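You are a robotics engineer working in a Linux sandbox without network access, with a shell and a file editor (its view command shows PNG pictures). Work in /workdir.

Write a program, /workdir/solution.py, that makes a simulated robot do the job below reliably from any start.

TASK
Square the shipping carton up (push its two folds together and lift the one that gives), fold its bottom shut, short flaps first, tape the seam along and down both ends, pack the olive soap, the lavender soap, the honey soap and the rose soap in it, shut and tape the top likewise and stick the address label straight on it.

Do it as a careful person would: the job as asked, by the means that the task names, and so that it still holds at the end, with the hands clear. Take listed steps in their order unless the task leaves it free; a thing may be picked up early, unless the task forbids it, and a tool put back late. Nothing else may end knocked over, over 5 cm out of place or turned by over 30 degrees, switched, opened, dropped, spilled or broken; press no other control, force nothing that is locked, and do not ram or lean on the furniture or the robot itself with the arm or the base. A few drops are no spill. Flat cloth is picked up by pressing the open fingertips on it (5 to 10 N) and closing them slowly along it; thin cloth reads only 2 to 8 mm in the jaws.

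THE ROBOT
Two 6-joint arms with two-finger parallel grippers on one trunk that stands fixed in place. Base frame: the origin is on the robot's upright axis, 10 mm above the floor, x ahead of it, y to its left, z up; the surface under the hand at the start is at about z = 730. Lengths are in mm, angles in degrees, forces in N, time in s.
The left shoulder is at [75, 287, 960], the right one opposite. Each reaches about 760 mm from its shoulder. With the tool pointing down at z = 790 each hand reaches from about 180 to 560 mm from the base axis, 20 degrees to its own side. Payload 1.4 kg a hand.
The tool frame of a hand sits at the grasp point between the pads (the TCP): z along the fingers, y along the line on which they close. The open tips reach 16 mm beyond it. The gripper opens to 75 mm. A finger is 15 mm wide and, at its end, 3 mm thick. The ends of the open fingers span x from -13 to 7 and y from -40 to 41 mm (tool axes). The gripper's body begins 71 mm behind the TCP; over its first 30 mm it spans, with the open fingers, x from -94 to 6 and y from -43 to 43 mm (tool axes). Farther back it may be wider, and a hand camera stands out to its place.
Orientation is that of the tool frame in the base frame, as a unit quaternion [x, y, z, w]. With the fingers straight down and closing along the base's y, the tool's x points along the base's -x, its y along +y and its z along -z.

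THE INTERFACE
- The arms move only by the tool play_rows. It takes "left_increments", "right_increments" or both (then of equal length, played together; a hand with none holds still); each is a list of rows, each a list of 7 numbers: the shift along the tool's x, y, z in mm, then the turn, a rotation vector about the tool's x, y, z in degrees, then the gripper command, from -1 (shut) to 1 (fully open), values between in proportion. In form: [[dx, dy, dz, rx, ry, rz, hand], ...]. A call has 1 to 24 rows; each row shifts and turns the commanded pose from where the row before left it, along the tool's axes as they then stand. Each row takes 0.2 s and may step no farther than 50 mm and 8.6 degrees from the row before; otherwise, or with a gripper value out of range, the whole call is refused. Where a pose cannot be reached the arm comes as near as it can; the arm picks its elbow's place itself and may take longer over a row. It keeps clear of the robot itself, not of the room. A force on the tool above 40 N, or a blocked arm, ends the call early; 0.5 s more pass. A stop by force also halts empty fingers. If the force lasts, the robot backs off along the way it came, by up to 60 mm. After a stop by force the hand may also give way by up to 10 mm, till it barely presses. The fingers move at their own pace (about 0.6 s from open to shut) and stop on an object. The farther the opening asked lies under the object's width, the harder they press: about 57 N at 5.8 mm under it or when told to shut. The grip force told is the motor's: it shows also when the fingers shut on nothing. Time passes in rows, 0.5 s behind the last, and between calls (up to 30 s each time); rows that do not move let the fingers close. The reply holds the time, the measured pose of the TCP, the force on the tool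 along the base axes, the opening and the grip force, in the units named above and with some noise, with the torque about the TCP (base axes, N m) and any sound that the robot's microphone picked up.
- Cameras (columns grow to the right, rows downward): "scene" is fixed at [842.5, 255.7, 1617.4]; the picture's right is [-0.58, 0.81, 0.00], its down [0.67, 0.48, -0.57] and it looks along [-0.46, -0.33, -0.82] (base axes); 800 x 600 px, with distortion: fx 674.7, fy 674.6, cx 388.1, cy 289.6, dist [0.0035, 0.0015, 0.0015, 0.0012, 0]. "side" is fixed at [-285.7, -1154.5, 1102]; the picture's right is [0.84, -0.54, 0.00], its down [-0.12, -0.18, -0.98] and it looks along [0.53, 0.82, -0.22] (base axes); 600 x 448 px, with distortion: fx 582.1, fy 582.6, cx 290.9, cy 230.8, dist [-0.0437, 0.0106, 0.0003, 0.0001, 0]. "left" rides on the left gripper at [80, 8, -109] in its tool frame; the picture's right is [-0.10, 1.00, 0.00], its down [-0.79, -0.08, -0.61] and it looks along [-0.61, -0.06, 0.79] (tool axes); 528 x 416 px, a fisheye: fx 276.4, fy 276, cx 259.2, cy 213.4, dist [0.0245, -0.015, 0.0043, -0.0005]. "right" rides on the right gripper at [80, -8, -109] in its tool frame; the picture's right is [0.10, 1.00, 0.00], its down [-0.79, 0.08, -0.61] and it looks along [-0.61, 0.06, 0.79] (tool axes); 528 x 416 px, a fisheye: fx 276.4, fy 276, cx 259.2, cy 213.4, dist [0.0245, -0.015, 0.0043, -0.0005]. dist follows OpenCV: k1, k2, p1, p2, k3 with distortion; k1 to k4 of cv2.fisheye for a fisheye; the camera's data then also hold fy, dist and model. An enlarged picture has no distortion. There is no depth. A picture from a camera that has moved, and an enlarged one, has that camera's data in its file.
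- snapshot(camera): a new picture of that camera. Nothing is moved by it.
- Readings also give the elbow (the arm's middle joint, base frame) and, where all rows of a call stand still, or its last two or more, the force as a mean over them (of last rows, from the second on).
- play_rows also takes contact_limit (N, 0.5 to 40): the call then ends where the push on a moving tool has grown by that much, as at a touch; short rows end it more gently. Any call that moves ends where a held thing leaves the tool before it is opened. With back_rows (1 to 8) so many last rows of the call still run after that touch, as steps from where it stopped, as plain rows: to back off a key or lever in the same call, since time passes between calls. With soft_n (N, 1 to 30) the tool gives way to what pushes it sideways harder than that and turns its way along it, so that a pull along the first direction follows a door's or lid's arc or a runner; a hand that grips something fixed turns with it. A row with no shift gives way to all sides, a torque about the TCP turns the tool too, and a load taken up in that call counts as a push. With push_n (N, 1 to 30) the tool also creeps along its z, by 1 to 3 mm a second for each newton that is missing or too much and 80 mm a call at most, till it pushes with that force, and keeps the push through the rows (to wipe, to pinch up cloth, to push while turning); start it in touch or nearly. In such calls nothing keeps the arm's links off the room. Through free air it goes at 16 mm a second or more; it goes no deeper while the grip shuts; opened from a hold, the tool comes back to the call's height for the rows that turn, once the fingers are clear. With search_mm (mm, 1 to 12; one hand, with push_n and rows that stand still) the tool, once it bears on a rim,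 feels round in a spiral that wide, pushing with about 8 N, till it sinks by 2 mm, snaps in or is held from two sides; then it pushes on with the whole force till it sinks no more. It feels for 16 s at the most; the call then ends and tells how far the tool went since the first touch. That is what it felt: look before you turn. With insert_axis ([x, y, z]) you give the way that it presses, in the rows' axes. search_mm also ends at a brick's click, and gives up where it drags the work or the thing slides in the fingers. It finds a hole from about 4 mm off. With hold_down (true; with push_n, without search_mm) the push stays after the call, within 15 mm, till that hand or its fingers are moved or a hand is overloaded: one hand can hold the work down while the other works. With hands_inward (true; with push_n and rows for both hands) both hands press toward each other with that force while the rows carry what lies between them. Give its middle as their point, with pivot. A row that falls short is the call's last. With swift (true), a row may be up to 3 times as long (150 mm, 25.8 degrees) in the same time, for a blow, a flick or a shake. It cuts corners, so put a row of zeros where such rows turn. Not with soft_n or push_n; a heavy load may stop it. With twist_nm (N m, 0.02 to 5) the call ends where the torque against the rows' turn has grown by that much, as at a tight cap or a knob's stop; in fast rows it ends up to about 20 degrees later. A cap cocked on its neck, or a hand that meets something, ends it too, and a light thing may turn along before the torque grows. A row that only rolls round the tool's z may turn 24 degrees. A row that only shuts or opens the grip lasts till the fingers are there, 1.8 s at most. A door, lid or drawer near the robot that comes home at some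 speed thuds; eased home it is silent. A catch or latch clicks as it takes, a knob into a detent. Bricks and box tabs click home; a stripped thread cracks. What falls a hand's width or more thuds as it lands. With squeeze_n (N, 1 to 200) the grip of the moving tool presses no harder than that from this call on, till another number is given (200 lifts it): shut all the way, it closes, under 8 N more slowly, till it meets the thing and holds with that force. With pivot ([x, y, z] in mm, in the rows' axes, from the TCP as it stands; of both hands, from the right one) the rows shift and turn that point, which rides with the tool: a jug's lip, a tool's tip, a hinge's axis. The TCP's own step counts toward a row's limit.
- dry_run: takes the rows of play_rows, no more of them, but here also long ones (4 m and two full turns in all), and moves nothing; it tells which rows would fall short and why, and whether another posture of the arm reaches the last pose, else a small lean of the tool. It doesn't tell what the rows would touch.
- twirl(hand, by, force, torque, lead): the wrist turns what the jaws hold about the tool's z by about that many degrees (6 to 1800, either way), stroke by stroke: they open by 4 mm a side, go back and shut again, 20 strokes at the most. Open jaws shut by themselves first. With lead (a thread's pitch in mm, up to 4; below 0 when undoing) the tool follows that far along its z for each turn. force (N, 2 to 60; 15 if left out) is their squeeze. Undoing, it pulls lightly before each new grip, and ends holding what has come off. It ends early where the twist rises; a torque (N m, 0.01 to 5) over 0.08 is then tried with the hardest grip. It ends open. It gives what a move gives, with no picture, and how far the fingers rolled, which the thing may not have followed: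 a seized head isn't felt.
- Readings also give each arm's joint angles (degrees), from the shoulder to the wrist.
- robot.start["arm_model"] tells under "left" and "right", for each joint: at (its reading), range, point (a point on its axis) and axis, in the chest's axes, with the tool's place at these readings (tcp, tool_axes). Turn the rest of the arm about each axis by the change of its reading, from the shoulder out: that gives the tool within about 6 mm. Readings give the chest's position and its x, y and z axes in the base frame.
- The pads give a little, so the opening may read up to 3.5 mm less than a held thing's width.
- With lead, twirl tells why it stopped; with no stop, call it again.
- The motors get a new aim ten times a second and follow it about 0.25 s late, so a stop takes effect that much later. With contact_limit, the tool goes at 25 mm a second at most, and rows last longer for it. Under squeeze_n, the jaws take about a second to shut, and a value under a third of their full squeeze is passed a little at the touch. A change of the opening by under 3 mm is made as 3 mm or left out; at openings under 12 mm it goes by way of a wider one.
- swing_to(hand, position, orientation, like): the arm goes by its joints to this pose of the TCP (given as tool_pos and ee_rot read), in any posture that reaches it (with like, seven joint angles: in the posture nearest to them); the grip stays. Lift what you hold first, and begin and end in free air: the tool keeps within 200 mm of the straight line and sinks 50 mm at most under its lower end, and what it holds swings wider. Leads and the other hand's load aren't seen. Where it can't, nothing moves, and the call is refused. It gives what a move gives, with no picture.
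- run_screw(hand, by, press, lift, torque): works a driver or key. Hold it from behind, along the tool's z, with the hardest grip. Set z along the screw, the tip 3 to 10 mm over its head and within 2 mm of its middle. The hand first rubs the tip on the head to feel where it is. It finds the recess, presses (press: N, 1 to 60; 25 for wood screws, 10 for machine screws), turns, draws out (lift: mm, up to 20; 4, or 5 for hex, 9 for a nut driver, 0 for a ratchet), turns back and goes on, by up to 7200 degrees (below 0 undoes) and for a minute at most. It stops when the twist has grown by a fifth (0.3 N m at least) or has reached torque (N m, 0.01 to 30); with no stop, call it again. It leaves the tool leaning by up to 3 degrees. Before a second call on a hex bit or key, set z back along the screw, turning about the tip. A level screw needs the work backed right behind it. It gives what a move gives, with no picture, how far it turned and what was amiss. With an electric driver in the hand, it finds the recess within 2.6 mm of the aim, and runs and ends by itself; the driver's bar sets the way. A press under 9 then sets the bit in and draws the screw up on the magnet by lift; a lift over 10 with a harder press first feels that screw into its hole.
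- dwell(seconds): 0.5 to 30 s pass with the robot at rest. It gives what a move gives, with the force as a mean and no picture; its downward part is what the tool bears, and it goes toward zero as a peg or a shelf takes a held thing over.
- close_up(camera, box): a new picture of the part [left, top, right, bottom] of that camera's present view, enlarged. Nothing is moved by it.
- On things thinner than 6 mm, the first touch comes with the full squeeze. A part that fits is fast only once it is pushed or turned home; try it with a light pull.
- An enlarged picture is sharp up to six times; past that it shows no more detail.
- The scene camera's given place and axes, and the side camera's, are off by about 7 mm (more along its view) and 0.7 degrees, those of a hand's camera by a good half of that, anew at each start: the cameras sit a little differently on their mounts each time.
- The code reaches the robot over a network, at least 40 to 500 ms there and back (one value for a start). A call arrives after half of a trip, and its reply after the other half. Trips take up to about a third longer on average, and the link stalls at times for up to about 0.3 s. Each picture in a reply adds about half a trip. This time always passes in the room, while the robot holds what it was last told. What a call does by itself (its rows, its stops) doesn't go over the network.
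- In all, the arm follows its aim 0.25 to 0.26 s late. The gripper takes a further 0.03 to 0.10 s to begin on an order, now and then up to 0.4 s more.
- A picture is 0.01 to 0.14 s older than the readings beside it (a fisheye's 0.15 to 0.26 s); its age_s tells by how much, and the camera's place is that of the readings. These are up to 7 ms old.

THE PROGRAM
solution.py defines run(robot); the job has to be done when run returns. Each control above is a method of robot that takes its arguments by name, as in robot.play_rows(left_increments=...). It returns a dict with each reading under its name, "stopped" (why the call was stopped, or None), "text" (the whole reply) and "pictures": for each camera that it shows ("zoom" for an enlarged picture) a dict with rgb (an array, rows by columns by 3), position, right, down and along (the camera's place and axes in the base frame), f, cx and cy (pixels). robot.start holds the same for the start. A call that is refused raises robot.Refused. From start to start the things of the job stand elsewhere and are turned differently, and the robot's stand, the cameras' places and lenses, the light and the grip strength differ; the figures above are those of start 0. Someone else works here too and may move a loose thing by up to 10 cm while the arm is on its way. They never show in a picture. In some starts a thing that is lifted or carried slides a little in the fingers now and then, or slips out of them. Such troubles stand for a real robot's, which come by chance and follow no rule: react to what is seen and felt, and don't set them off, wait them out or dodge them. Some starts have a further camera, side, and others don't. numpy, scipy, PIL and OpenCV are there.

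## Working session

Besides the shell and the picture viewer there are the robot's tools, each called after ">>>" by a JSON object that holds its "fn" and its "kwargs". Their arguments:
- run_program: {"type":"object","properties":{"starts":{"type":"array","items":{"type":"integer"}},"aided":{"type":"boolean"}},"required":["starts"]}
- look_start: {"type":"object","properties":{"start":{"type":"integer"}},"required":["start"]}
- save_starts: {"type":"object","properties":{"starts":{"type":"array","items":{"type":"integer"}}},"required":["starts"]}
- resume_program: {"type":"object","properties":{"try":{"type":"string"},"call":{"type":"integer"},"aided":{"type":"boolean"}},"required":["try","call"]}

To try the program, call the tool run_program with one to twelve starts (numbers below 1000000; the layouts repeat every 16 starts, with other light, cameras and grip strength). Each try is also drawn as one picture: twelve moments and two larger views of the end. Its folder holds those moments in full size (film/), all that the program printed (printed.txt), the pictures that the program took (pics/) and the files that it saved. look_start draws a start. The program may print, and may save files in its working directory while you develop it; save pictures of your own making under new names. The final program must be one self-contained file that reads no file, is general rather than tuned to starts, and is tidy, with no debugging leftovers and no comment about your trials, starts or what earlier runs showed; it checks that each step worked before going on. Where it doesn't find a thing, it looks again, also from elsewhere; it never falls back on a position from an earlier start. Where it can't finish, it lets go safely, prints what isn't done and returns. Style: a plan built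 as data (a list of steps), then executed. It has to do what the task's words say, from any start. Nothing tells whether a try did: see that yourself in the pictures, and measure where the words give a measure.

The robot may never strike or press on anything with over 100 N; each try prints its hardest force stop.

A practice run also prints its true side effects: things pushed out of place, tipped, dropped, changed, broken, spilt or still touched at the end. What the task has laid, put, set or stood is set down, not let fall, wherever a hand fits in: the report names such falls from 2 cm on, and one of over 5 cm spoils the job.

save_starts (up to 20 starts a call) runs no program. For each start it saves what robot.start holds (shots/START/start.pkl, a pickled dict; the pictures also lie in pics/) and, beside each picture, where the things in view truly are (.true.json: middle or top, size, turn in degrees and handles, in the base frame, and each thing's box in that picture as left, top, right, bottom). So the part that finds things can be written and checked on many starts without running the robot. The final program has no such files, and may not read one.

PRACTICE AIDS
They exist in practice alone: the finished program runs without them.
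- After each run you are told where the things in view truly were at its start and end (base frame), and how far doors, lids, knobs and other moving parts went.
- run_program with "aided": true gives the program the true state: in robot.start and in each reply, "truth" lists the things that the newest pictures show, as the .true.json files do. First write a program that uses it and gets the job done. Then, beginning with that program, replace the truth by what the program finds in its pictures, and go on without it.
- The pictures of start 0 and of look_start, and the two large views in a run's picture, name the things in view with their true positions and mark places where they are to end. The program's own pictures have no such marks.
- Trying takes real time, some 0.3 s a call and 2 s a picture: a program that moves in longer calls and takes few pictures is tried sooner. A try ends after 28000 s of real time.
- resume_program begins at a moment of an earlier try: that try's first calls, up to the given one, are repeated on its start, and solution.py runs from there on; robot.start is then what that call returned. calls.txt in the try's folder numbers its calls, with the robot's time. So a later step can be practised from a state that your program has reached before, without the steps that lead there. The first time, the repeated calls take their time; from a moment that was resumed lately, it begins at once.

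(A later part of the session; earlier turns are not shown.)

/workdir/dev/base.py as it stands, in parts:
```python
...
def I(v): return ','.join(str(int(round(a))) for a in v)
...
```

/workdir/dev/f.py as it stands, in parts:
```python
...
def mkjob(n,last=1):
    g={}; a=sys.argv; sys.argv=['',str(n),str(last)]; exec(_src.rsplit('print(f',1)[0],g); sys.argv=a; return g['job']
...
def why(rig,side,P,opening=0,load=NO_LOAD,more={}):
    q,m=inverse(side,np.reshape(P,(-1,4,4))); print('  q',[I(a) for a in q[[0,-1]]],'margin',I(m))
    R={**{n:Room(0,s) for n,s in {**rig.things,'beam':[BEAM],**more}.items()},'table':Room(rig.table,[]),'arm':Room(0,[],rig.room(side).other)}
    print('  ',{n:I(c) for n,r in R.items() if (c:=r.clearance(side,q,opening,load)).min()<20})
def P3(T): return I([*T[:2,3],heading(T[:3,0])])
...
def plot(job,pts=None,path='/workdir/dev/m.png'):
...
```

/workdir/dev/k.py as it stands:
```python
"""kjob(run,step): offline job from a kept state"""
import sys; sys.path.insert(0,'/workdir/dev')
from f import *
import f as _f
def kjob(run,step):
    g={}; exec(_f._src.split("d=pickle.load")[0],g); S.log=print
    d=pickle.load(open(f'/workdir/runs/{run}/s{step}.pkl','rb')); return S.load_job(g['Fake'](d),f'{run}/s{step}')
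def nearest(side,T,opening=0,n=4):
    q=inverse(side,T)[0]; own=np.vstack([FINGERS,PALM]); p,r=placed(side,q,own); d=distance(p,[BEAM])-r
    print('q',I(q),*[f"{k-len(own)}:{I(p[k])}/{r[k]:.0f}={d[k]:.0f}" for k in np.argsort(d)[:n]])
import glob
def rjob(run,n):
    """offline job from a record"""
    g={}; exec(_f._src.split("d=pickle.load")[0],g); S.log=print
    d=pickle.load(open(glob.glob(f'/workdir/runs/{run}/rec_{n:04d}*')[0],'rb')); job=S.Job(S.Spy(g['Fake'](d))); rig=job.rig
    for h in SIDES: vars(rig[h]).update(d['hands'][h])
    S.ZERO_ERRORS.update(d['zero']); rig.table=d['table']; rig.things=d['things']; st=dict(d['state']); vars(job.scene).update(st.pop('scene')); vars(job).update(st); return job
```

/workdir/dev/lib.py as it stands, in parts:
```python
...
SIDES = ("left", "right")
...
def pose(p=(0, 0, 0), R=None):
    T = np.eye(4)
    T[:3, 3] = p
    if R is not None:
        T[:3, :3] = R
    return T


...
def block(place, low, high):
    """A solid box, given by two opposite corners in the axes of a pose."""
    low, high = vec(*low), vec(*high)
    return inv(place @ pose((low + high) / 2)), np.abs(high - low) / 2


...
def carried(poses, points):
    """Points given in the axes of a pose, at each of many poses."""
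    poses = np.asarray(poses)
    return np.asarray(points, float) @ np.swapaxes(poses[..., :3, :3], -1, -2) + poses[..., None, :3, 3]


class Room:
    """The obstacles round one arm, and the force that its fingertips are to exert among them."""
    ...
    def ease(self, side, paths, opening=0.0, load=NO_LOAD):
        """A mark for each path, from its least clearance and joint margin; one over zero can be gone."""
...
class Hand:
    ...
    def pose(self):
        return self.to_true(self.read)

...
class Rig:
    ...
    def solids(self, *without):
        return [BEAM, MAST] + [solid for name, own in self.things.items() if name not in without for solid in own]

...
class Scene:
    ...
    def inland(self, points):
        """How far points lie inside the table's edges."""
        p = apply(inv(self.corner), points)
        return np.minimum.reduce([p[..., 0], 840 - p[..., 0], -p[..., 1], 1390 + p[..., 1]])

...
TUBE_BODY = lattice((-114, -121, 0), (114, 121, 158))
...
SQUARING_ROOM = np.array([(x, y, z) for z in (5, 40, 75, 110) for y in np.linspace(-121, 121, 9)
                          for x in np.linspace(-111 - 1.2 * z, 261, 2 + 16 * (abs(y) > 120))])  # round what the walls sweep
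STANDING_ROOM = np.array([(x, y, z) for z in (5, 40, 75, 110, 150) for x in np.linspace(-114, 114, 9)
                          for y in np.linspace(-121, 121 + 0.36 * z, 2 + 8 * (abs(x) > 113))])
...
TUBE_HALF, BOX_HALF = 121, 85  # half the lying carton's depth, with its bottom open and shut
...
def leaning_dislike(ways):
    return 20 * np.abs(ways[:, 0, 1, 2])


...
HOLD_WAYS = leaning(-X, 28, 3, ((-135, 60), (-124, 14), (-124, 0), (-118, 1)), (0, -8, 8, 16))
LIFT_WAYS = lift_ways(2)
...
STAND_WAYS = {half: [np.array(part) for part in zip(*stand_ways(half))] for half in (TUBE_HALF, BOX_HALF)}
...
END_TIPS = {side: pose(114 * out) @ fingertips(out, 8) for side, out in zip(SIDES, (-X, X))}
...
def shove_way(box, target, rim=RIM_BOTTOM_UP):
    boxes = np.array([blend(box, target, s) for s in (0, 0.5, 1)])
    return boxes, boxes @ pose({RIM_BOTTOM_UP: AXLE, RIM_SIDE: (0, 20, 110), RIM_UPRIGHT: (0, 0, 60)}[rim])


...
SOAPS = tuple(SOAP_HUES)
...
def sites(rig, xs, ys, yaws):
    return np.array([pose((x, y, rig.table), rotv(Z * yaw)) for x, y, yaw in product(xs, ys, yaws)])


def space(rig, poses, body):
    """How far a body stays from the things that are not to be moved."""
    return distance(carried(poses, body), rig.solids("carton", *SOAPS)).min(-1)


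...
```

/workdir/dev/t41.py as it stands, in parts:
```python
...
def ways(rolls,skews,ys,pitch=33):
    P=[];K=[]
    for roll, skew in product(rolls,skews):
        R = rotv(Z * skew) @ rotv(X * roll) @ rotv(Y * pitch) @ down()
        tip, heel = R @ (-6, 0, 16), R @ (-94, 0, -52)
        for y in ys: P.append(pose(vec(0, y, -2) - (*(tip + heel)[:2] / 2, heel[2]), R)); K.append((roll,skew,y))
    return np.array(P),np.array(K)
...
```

```bash
cd /workdir; grep -H "site square" runs/078_*/log.txt runs/080_*/log.txt | sed 's/runs.0..._\?start//; s/.log.txt: *site square//' | awk '{split($1,a,"start"); s=a[length(a)]; print s%16, $0}' | sort -n | cut -c1-70 | tr '\n' ';'; echo; cat dev/t40.py; cat dev/f.py | head -40; cat src/ab_room.py
```

```text
0 112 395,-40 -80 d 19;0 96 395,-40 -80 d 18;1 97 425,-140 -88 d 4;2 114 440,-20 -80 d 3;2 98 440,-20 -80 d 3;3 115 395,-160 -88 d 19;3 99 395,-260 -104 d 22;4 116 380,-20 -72 d 26;5 101 425,-160 -96 d 7;5 117 425,-140 -96 d 9;6 102 455,-120 -88 d 1;7 103 410,-20 -72 d 7;7 119 410,-40 -72 d 6;8 104 410,-120 -88 d 10;9 121 455,0 -104 d 6;10 106 410,-60 -88 d 11;11 123 425,-100 -80 d 3;12 124 485,-80 -96 d 7;13 109 410,-80 -80 d 18;13 125 395,-100 -88 d 19;14 110 485,-40 -80 d 17;14 126 425,-20 -72 d 11;15 111 425,-100 -88 d 10;
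from k import *
L=sorted((int(f[:-4]) for f in os.listdir('/workdir/dev/scenes')),key=lambda n:(n%16,n))
L=[n for n in L if n>=100 or n in (4,61,0,3,72)]
import io,contextlib
for n in L[int(sys.argv[1])::2]:
    job=mkjob(n,1); out=[]; S.log=lambda *a:out.append(' '.join(map(str,a[2:])).ljust(22)); t=time.time()
    try: job.sites['square']=squaring_site(job); standing_site(job)
    except Trouble as e: out.append(str(e))
    print(n%16,n,*out,round(time.time()-t),flush=True)
"""job(layout) = offline job on a cached scene"""
import os,sys,pickle,time; os.environ['OFFLINE']='1'; sys.path.insert(0,'/workdir'); sys.path.insert(0,'/workdir/dev')
_src=open('/workdir/dev/fake.py').read()
def mkjob(n,last=1):
    g={}; a=sys.argv; sys.argv=['',str(n),str(last)]; exec(_src.rsplit('print(f',1)[0],g); sys.argv=a; return g['job']
from solution import *
import solution as S

def why(rig,side,P,opening=0,load=NO_LOAD,more={}):
    q,m=inverse(side,np.reshape(P,(-1,4,4))); print('  q',[I(a) for a in q[[0,-1]]],'margin',I(m))
    R={**{n:Room(0,s) for n,s in {**rig.things,'beam':[BEAM],**more}.items()},'table':Room(rig.table,[]),'arm':Room(0,[],rig.room(side).other)}
    print('  ',{n:I(c) for n,r in R.items() if (c:=r.clearance(side,q,opening,load)).min()<20})
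def P3(T): return I([*T[:2,3],heading(T[:3,0])])
def fails(rig,f,*a,show=True):
    try: f(*a); return 'ok'
    except Trouble as e:
        G={f.f_code.co_name:dict(f.f_locals) for f,l in traceback.walk_tb(e.__traceback__)}
        if 'choose' not in G: return [k for k in G if k not in('<lambda>','check')][-1]+(str(G['berth_pose']['k'])+':'+I([G['berth_pose']['marks'].max()]) if 'berth_pose' in G else '')
        c=G['choose']
        if show: why(rig,c['side'],c['paths'][c['marks'].argmax()],c['opening'],more={'room':c['self'].solids})
        return f"{c['side'][0]}{c['marks'].max():.0f}n{c['paths'].shape[1]}"
def plot(job,pts=None,path='/workdir/dev/m.png'):
    im=np.full((350,560,3),255,np.uint8); px=lambda c:(((850,600)-c[:,:2])/2.3)[:,::-1].astype(np.int32)
    for x in range(100,900,100): cv2.polylines(im,[px(np.array([[x,-900],[x,900]]))],0,(225,225,225) if x!=400 else (170,170,170))
    for y in range(-700,600,100): cv2.polylines(im,[px(np.array([[0,y],[900,y]]))],0,(225,225,225) if y else (170,170,170))
    for n,sol in {**job.rig.things,'walls':moved([block(HERE,(0,0,0),(840,-1390,1))],job.scene.corner),'b':[BEAM]}.items():
        for s in sol: cv2.polylines(im,[cv2.convexHull(px(corners(s)))],True,(0,160,0) if n in SOAP_HUES else (0,0,0))
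        if n in SOAP_HUES: cv2.putText(im,n[0],tuple(int(a) for a in px(corners(s)).mean(0)),0,.4,(0,0,0))
    for p in ([] if pts is None else px(pts)): cv2.circle(im,tuple(int(a) for a in p),2,(0,0,255),-1)
    return im


# ---------------------------------------------------------------- keeping clear

class Trouble(Exception):
    """A step did not come out as it should."""


def check(fact, otherwise):
    if not fact:
        raise Trouble(otherwise)


def block(place, low, high):
    """A solid box, given by two opposite corners in the axes of a pose."""
    low, high = vec(*low), vec(*high)
    return inv(place @ pose((low + high) / 2)), np.abs(high - low) / 2


BEAM = block(np.eye(4), (-100, -440, 700), (140, 440, 895))
MAST = block(np.eye(4), (-200, -90, 895), (20, 90, 1800))
BEAM_CORE = block(np.eye(4), (-100, -430, 835), (138, 430, 835))
NO_LOAD = np.zeros((0, 4))
FINGER = np.array([(6, 3, 16), (-6, 3, 16), (6, 6, 0), (-19, 6, 0), (6, 12, -16), (-14, 12, -16), (-34, 12, -16),
                   (7, 20, -33), (-20, 20, -33), (-52, 20, -33), (8, 28, -50), (-18, 28, -50), (-44, 28, -50),
                   (-72, 26, -44), (-94, 28, -52)], float)  # x, thickness, z
FINGERS = np.array([(x, s * y, z, 0) for x, thickness, z in FINGER for y in (0, thickness) for s in (-1, 1)])
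PALM = np.array([(x, y, z, 0) for x in (-94, -68, -42, -16, 9) for y in (-43, 43) for z in (-68, -87)]
                + [(-44, 0, z, 30) for z in (-105, -135, -170)] + [(x, 0, -123, 9) for x in (5, 25, 45, 65)]
                + [(-78, 0, -90, 18), (-5, 0, -75, 14), (86, 0, -121, 22)], float)  # balls: x, y, z, radius
JAW = ((0, 2, 10, 9), (-8, 3, -10, 15), (-6, 8, -34, 16), (-34, 6, -29, 15), (-8, 15, -56, 19), (-46, 14, -54, 19), (-82, 18, -57, 16))
JAWS = np.array([vec(*ball) * (1, s, 1, 1) for ball in JAW for s in (-1, 1)])
FIST = np.array([(-22, 0, -78, 36), (-66, 0, -78, 36), (-44, 0, -125, 33), (-44, 0, -170, 30), (10, 0, -123, 14),
                 (36, 0, -123, 13), (60, 0, -123, 13), (86, 0, -121, 20)], float)
ARM = [(1, (0, 0, 90, 40)), (1, (0, 0, 180, 42)), (2, (0, 0, 0, 57)), (2, (-53, 40, 31, 46)), (2, (-53, -40, 31, 46)),
       (2, (-60, 0, 95, 35)), (2, (-64, 0, 135, 35)), (2, (-64, 0, 172, 35)), (2, (-61, 0, 215, 44)), (3, (-2, 0, 3, 48)),
       (3, (-5, 0, 27, 43)), (3, (-68, 0, 58, 34)), (3, (-72, 0, 82, 31)), (4, (0, 0, 12, 30))]  # joint, ball
ATTITUDES = np.array([rotv(Z * way) @ rotv(Y * -tilt) @ rotv(Z * (roll - way)) @ down()
                      for tilt in range(12, 76, 8) for way in range(0, 360, 15) for roll in range(0, 360, 15)])


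def fingertips(normal, slope=15):
    """Poses that touch a plane through the origin with the very tips of the shut fingers."""
    own = np.vstack([FINGERS, PALM])
    heights = normal @ ATTITUDES @ (own[:, :3] - TIP).T - own[:, 3]
    lowest = heights[:, :8].min(1)
    rise = (heights[:, 8:] - lowest[:, None]) / np.linalg.norm(own[8:, :3] - TIP, axis=1)
    return np.array([touching(-lowest[k] * normal, ATTITUDES[k]) for k in np.flatnonzero(rise.min(1) > sn(slope))])


def slipping(tips, normal):
    """How readily shut fingertips in these poses slide on a plane, from 0 to 1. They bite only when they lean sideways."""
    own = np.abs(normal @ tips[:, :3, :3])
    return np.maximum(step(own[:, 1], 0.6, 0.25), step(own[:, 0], 0.3, 0.55))


def placed(side, q, own):
    """Centres and radii of the arm's balls and of those that ride with the tool, at one or many postures."""
    frames = chain(side, q)
    tool = own[..., :3] @ np.swapaxes(frames[6][..., :3, :3], -1, -2) + frames[6][..., None, :3, 3]
    arm = np.stack([frames[j][..., :3, :3] @ ball[:3] + frames[j][..., :3, 3] for j, ball in ARM], axis=-2)
    return np.concatenate([tool, arm], axis=-2), np.r_[own.reshape(-1, *own.shape[-2:])[0, :, 3], [ball[3] for _, ball in ARM]]


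def opened(fingers, opening, *rest):
    """A hand's balls with its fingers at one or many openings."""
    own = np.vstack([fingers, *rest])
    spread = np.zeros(own.shape)
    spread[:len(fingers), 1] = np.resize((-0.5, 0.5), len(fingers))
    return own + np.multiply.outer(opening, spread)


def bulk(side, q, opening, load):
    return placed(side, q, opened(JAWS, opening, FIST, load))


def sweep(side, poses, opening, load=NO_LOAD, margin=0):
    """An arm's balls at some poses: their centres where they truly are and where the robot reckons, and their radii."""
    q = inverse(side, np.array(poses))[0]
    centres, radii = bulk(side, [q, q - ZERO_ERRORS[side]], opening, load)
    return centres.reshape(2, -1, 3), np.tile(radii + margin, len(q))


def hidden(eyes, points, centres, radii):
    """Whether a ball lies between each eye and each point."""
    line = points - eyes[..., None, :]
    off = centres - eyes[..., None, :]
    length = (line**2).sum(-1)[..., None]
    both = line @ np.swapaxes(off, -1, -2)
    s = np.clip(both / length, 0, 1)
    return ((off**2).sum(-1)[..., None, :] - 2 * s * both + s * s * length < radii**2).any(-1)


def distance(points, solids):
    """How far points lie outside the nearest of the solids (negative: inside)."""
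    least = np.full(np.shape(points)[:-1], 999.0)
    for inside, half in solids:
        d = np.abs(apply(inside, points)) - half
        least = np.minimum(least, np.linalg.norm(np.maximum(d, 0), axis=-1) + np.minimum(d.max(-1), 0))
    return least


def off_body(points, radii):
    """How far an arm's balls stay outside the zones that the robot keeps free round its beam and that arm's upper part."""
    lower, upper = (points[..., k - len(ARM), None, None, :] for k in (0, 1))
    line = lower + (upper - lower) * np.linspace(-1, 1, 4)[:, None]
    tips_and_camera = points[..., (0, 1, len(FINGERS) + len(PALM) - 1), None, :]
    return np.minimum((distance(points, [BEAM_CORE]) - 30 - np.maximum(radii, 22)).min(-1),
                      np.linalg.norm(tips_and_camera - line, axis=-1).min((-1, -2)) - 80)


def lattice(low, high, gap=45):
    return np.array(list(product(*(np.linspace(a, b, 2 + int((b - a) / gap)) for a, b in zip(low, high)))))


def carried(poses, points):
    """Points given in the axes of a pose, at each of many poses."""
    poses = np.asarray(poses)
    return np.asarray(points, float) @ np.swapaxes(poses[..., :3, :3], -1, -2) + poses[..., None, :3, 3]


class Room:
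    """The obstacles round one arm, and the force that its fingertips are to exert among them."""

    def __init__(self, table, solids, other=None, push=None):
        self.table, self.solids, self.other, self.push = table, solids, other, push

    def clearance(self, side, q, opening=0.0, load=NO_LOAD):
        own = opened(FINGERS, opening, PALM, load)
        points, radii = placed(side, q, own)
        least = (distance(points, self.solids) - radii).min(-1)
        # The table's height is known better than the rest, and the fingertips may touch it.
        least = np.minimum(least, 3 * (points[..., 16:, 2] - radii[16:] - self.table).min(-1))
        # The robot keeps the posture that is asked for off itself, not the one that results.
        asked = (q if self.push is None else leaned(side, q, [(self.push, TIP)])) - ZERO_ERRORS[side]
        least = np.minimum(least, off_body(*placed(side, asked, own)))
        if self.other is not None:
            for posture, others in zip((q, asked), self.other[0]):
                points, radii = bulk(side, posture, opening, load)
                gaps = (cdist(points.reshape(-1, 3), others) - self.other[1]).min(1)
                least = np.minimum(least, (gaps.reshape(points.shape[:-1]) - radii).min(-1))
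        return least

    def ease(self, side, paths, opening=0.0, load=NO_LOAD):
        """A mark for each path, from its least clearance and joint margin; one over zero can be gone."""
        paths = np.asarray(paths)
        if len(paths) > 1 and paths[..., 0, 0].size > 700:
            return np.concatenate([self.ease(side, half, opening, load) for half in np.array_split(paths, 2)])
        q, margin = inverse(side, paths)
        marks = 1.5 * margin.min(-1)
        fit = marks > 0
        if fit.any():
            both = np.stack([marks[fit], self.clearance(side, q[fit], opening, load).min(-1)])
            marks[fit] = np.minimum(both, 18).min(0) + 0.1 * np.minimum(both, 30).min(0) + 0.02 * np.minimum(both, 50).sum(0)
        return marks

    def choose(self, side, paths, what, opening=0.0, load=NO_LOAD, dislike=0.0, judged=slice(None)):
        """The easiest of some paths, judged by all or some of their poses."""
        paths = np.asarray(paths)
        marks = self.ease(side, paths[:, judged], opening, load)
        if marks.max() < 1:
            raise Trouble(f"the {side} hand has no clear way to {what}")
        return paths[np.where(marks < 1, -999, marks - dislike).argmax()]

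    def route(self, side, start, end, opening, load):
        """Poses to go through by the joints, from one pose to another."""
        ends = [start, end]
        near = [shift(0, 0, up) @ T @ shift(0, 0, -back) for T in ends for up, back in
                ((0, 60), (0, 130), (70, 0), (150, 0), (240, 0), (100, 80))]
        near += [pose(70 * level(way) + 80 * Z) @ T for T in ends for way in range(0, 360, 90)]
        q, margin = inverse(side, np.array(ends + near))
        high = [(a, *rest) for a in (q[0, 0], q[1, 0], 0) for rest in ((-5, 85, 55, 0, 0), (-25, 115, 45, 0, 0))]
        raised = [np.clip(a - lift, JOINT_LOW + 5, JOINT_HIGH - 5) for a in q[:2]
                  for lift in (vec(0, 15, 0, 0, 0, 0), vec(0, 35, 0, 0, 0, 0))]
        nodes = np.vstack([q[:2], q[2:][margin[2:] > 5], high, raised])
        at_ends = self.clearance(side, q[:2], opening, load) - 1
        needed = min(*at_ends, 2) - 3
        costs = np.abs((nodes[:, None] - nodes) * (1.5, 1.5, 1, 1, 1, 1)).max(-1) + 8
        least = np.full(costs.shape, np.nan)
        while True:
            before = dijkstra(costs, indices=0, return_predecessors=True)[1]
            way = [1]
            while way[0] != 0:
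                way.insert(0, before[way[0]])
            untried = [(a, b) for a, b in zip(way, way[1:]) if np.isnan(least[a, b])]
            if not untried:
                break
            for a, b in untried:
                steps = np.linspace(nodes[a], nodes[b], int(costs[a, b] / 2))
                clearance = self.clearance(side, steps, opening, load)
                wanted = (at_ends + 0.7 * np.abs(steps[:, None] - q[:2]).max(-1)).min(1, initial=25)
                least[a, b] = clearance.min()
                costs[a, b] += 20 * (wanted - clearance).max(initial=0) + 1000 * (least[a, b] < needed)
        check(least[way[:-1], way[1:]].min() >= needed, f"no way is clear for the {side} hand")
        return forward(side, nodes[way[1:]])
```

```bash
cd /workdir/dev; cat > t45.py <<'E'
from k import *
for n in map(int,sys.argv[1:]):
    job=mkjob(n,1); rig=job.rig; t=time.time()
    poses=sites(rig, range(335, 501, 15), range(-300, 81, 20), range(-112, -63, 8))
    sq,st=space(rig,poses,SQUARING_ROOM),space(rig,poses,STANDING_ROOM); nx=carried(poses, [(0, -121, 0)])[:, 0, 0]; inl=job.scene.inland(carried(poses, TUBE_BODY)).min(1)
    ok=(sq>5)&(st>-10)&(nx>255)&(inl>-15); poses,sq,st,nx,inl=[a[ok] for a in (poses,sq,st,nx,inl)]
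    room = Room(rig.table, rig.solids("carton", *SOAPS))
    m=[(room.ease(side, (poses[:, None, None] @ ways[:, judged]).reshape(len(poses) * len(ways), -1, 4, 4), opening).reshape(len(poses), -1) - leaning_dislike(ways)).max(1) for side, ways, judged, opening in (("left", HOLD_WAYS, [0, 2], 0), ("right", LIFT_WAYS, [0, 2, 10, 13, 17], 75))]
    ok=np.minimum(*m)>1; ways=STAND_WAYS[TUBE_HALF][0][:, (0, 1, 5, 9, 12, 13)]; rows=[]
    for k in np.flatnonzero(ok):
        sm=[room.ease(s,poses[k]@ways,45).max() for s in SIDES]
        rows.append((min(sq[k]-5,st[k]+3,m[0][k],m[1][k],max(sm)),P3(poses[k]),I([sq[k],st[k],nx[k],inl[k]]),I([m[0][k],m[1][k]]),I(sm)))
    rows.sort(reverse=True); print(n,n%16,'label',P3(job.scene['label']),'gun',P3(job.scene['gun']),len(rows),round(time.time()-t))
    for r in rows[:3]: print('   ',round(r[0]),*r[1:])
E
python3 t45.py 128 131 132 >/tmp/a & python3 t45.py 135 136 141 > /tmp/b; wait; cat /tmp/a /tmp/b
```

```text
128 0 label 557,29,-29 gun 272,-572,8 86 2
    4 380,-100,-80 23,2,261,53 23,23 -4,4
    3 380,-140,-88 14,0,259,71 23,17 0,4
    3 380,-120,-88 9,0,259,67 23,22 5,4
131 3 label 558,-12,-21 gun 395,-664,-10 142 2
    8 395,-240,-112 13,100,283,40 9,23 -58,9
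    3 410,-260,-104 12,95,293,70 16,22 -57,3
    3 380,-160,-88 14,0,259,24 23,23 -5,4
132 4 label 504,132,-1 gun 325,-512,9 29 1
    6 380,-120,-112 12,85,268,48 18,16 -1,6
    5 395,-120,-112 10,100,283,63 11,16 -12,17
    3 380,-120,-104 11,95,263,59 16,3 6,6
135 7 label 552,140,0 gun 384,-505,10 111 3
    14 395,-100,-112 21,100,283,11 17,23 -3,14
    13 395,-120,-112 18,100,283,12 20,23 -9,15
    12 410,-100,-112 17,102,298,26 14,23 -12,21
136 8 label 569,-15,-7 gun 332,-638,4 138 3
    8 395,-240,-112 15,100,283,30 10,19 -57,8
    7 380,80,-96 31,5,260,-1 23,20 7,7
    6 380,60,-96 29,3,260,2 23,22 7,9
141 13 label 560,-50,18 gun 392,-580,14 78 2
    2 395,80,-104 21,0,278,30 23,19 -6,3
    2 395,60,-104 13,0,278,29 23,22 -3,7
    2 395,20,-104 10,0,278,28 23,23 0,10
```

```bash
cd /workdir/dev; tail -22 ../runs/085_start137/log.txt | cut -c1-170; cat > t46.py <<'E'
from k import *
job=kjob('085_start137',13); rig=job.rig; print(P3(job.box),{k:P3(v) for k,v in job.sites.items()})
boxes,stops=shove_way(job.box,job.sites['turn']); side,out='right',X
rooms = [Room(rig.table, rig.solids("carton") + [block(box, (-98, -79, 0), (98, 79, 171))]) for box in (boxes[0], *boxes, boxes[-1])]
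ways = np.array([stops[0] @ pose(24 * out), *stops, stops[-1] @ pose(24 * out)]) @ END_TIPS[side][:, None]
M=np.array([room.ease(side, ways[:, k:k + 1]) for k, room in enumerate(rooms)]); print(M.max(1).round(),M.min(0).max()); b=M.min(0).argmax(); print(M[:,b].round()); why(rig,side,ways[b])
cv2.imwrite('/workdir/dev/m.png',plot(job))
E
python3 t46.py; sed -n 1,40p ../src/de_carton.py; cat ../runs/085_start133/log.txt | cut -c1-150 | tail -42
```

```text
   brace -85,58,5 -97,57,-13 -1,0,24
  [260] heard: rip, rip, rip
  [261] heard: rip
   roller -2,-2,-2 at -102,12,53
   roller -3,0,5 at -135,-16,55
  [263] heard: rip, rip
   roller 7,-7,9 at -126,-55,55
   brace -96,58,-11 3,1,24
  [265] heard: snap
  [273] held -29,49,9 q 71/0
  [279] gun r d 3,-2,0 q 89/1
  [283] carton r 492,-111,-50 d 0,6,2 a 90,90,90,90 true 90,90,90,90 sh 88/87 q 69/2
#12 [291] 567s lay the tape gun aside
#13 [292] 568s roll the carton onto its side
TROUBLE [292] no clear way leads the right hand to the carton's end @roll_box>shove_box>clasp>clasp_ways
  [300] carton r 493,-113,-50 d 2,-1,0 a 92,90,92,90 true 90,90,90,90 sh 88/87 q 82/2
TROUBLE [300] no clear way leads the right hand to the carton's end @roll_box>shove_box>clasp>clasp_ways
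  [307] carton r 493,-114,-50 d 1,0,0 a 92,90,92,90 true 90,90,90,90 sh 88/87 q 92/2
TROUBLE [307] no clear way leads the right hand to the carton's end @roll_box>shove_box>clasp>clasp_ways
  [314] carton r 493,-112,-50 d -1,1,0 a 92,90,92,90 true 90,90,90,90 sh 88/87 q 62/2
TROUBLE [314] no clear way leads the right hand to the carton's end @roll_box>shove_box>clasp>clasp_ways
GAVE UP
492,-111,-50 {'work': '490,-120,-52', 'turn': '485,-90,-86', 'pack': '440,20,-122', 'square': '455,0,-104', 'stand': '470,0,-104', 'gun': '550,-357,26', 'dock': '482,-489,46'}
[20. 19. 19. 19. 23.] 4.384049533574689
[ 4. 18. 19. 19. 23.]
  q ['-10,67,39,84,60,-71', '-10,15,134,-11,48,-9'] margin 2,13,30,39,40
   {'carton': '24,0,-3,19,33'}


# ---------------------------------------------------------------- the opened carton
# Lying, it keeps the flat carton's frame. Standing, its frame lies on the table under its middle, x along the seam. Flaps 0 to 3 stand at +x, +y, -x and -y.

RIM_BOTTOM_UP, RIM_UPRIGHT = 167.0, 95.0  # heights of the long flaps' upper creases
RIM_SIDE = 158.0  # its height when it lies on a side with the bottom shut
CREASES = [turn(Z, 180 + 90 * k) @ (shift(-75, 0, 0) if k % 2 else shift(-110, 0, -4)) for k in range(4)]
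FLAP_HALVES = (72, 107) * 2


def tube_solids(lying, shear):
    """The carton lying on a long wall, with its short walls at an angle to the table."""
    top = lying @ shift(150 * cs(shear), 0, 4 + 150 * sn(shear))
    return [block(place, (-111, -121, 0), (111, 121, 4)) for place in (lying, top)] + [
        block(lying @ shift(110 * s, 0, 4) @ turn(Y, -shear), (0, -117, 0), (150, 117, -4 * s)) for s in (-1, 1)]


def fit_tube(views, layers, lying, shear):
    """The lying carton's pose and shear, which may be other than expected, and the shares of its outline for and against them."""
    def shape(values):
        return [[corners(solid) for solid in tube_solids(slid(lying, values), max(2, values[3]))]]

    fits = [fit(views, [layers], shape, (0, 0, 0, shear), (16, 16, 8, 12), 110)]
    if fits[0][2] > 0.08:
        fits += [fit(views, [layers], shape, (0, 0, 0, other), (16, 16, 8, 12), 110) for other in (2, 45, 85) if abs(other - shear) > 20]
    values, shown, amiss = min(fits, key=lambda found: found[2] - 0.2 * found[1])
    return slid(lying, values), max(2, values[3]), shown, amiss


def flap_frame(box, k, rim, shear=90):
    """The middle of a flap's crease, x inward and z up."""
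    askew = shift(75 - 75 * sn(shear), 75 * cs(shear), 0) if k % 2 else turn(Z, shear - 90)
    return box @ shift(0, 0, rim) @ CREASES[k] @ askew


def flap_solids(box, rim, angles, shear=90):
    return [block(flap_frame(box, k, rim, shear) @ turn(Y, angle), (-4, -half, 0), (0, half, 75))
            for k, (angle, half) in enumerate(zip(angles, FLAP_HALVES))]

#0 [0] 0s find the things
#1 [59] 103s choose where to work
  site shut 420,-220 -58 d 8
  site turn 410,-215 -86 d 1
  site pack 440,-40 -130 d 5
  site square 425,-260 -88 d 6
  site stand 410,-100 -104 d 14
#2 [60] 127s move the soaps out of the way
  [63] olive l d 0,0,1 q 94/2
  shift olive r -> 500,170 -45
  [67] olive r d 4,2,-1 q 96/2
  [80] olive r d 3,4,-1 q 97/0
  shift olive l -> 440,230 -30
  [84] olive l d 0,2,1 q 96/2
  [96] lavender r d 0,1,0 q 96/1
  shift lavender l -> 540,210 -30
  [100] lavender l d 1,-3,0 q 93/3
  [112] honey r d 1,-2,0 q 97/0
  shift honey l -> 600,110 -30
  [117] honey l d -4,1,1 q 91/3
  [129] rose r d 1,0,0 q 97/1
  shift rose l -> 640,190 -45
  [133] rose l d -5,0,-1 q 88/1
  [137] stopped in row 6 (left hand): the held thing left the tool
TROUBLE [137] stopped in row 6 (left hand): the held thing left the tool; the commanded pose is now the measured one @make_room>shift_soap>carry_soap>
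  [146] carton r 402,-282,-92 d 2,-1,0 a 2 true [2.0] q 93/2
  [150] honey l d 1,-3,0 q 73/1
TROUBLE [150] no hand can move the honey @make_room>fetch_soap
  [158] carton r 403,-282,-92 d 0,1,0 a 2 true [2.0] q 93/2
  [161] honey l d 0,0,-1 q 75/1
TROUBLE [161] no hand can move the honey @make_room>fetch_soap
  [169] carton r 403,-282,-92 d 1,0,0 a 2 true [2.0] q 93/2
  [172] honey l d 0,0,0 q 74/1
TROUBLE [172] no hand can move the honey @make_room>fetch_soap
GAVE UP
```

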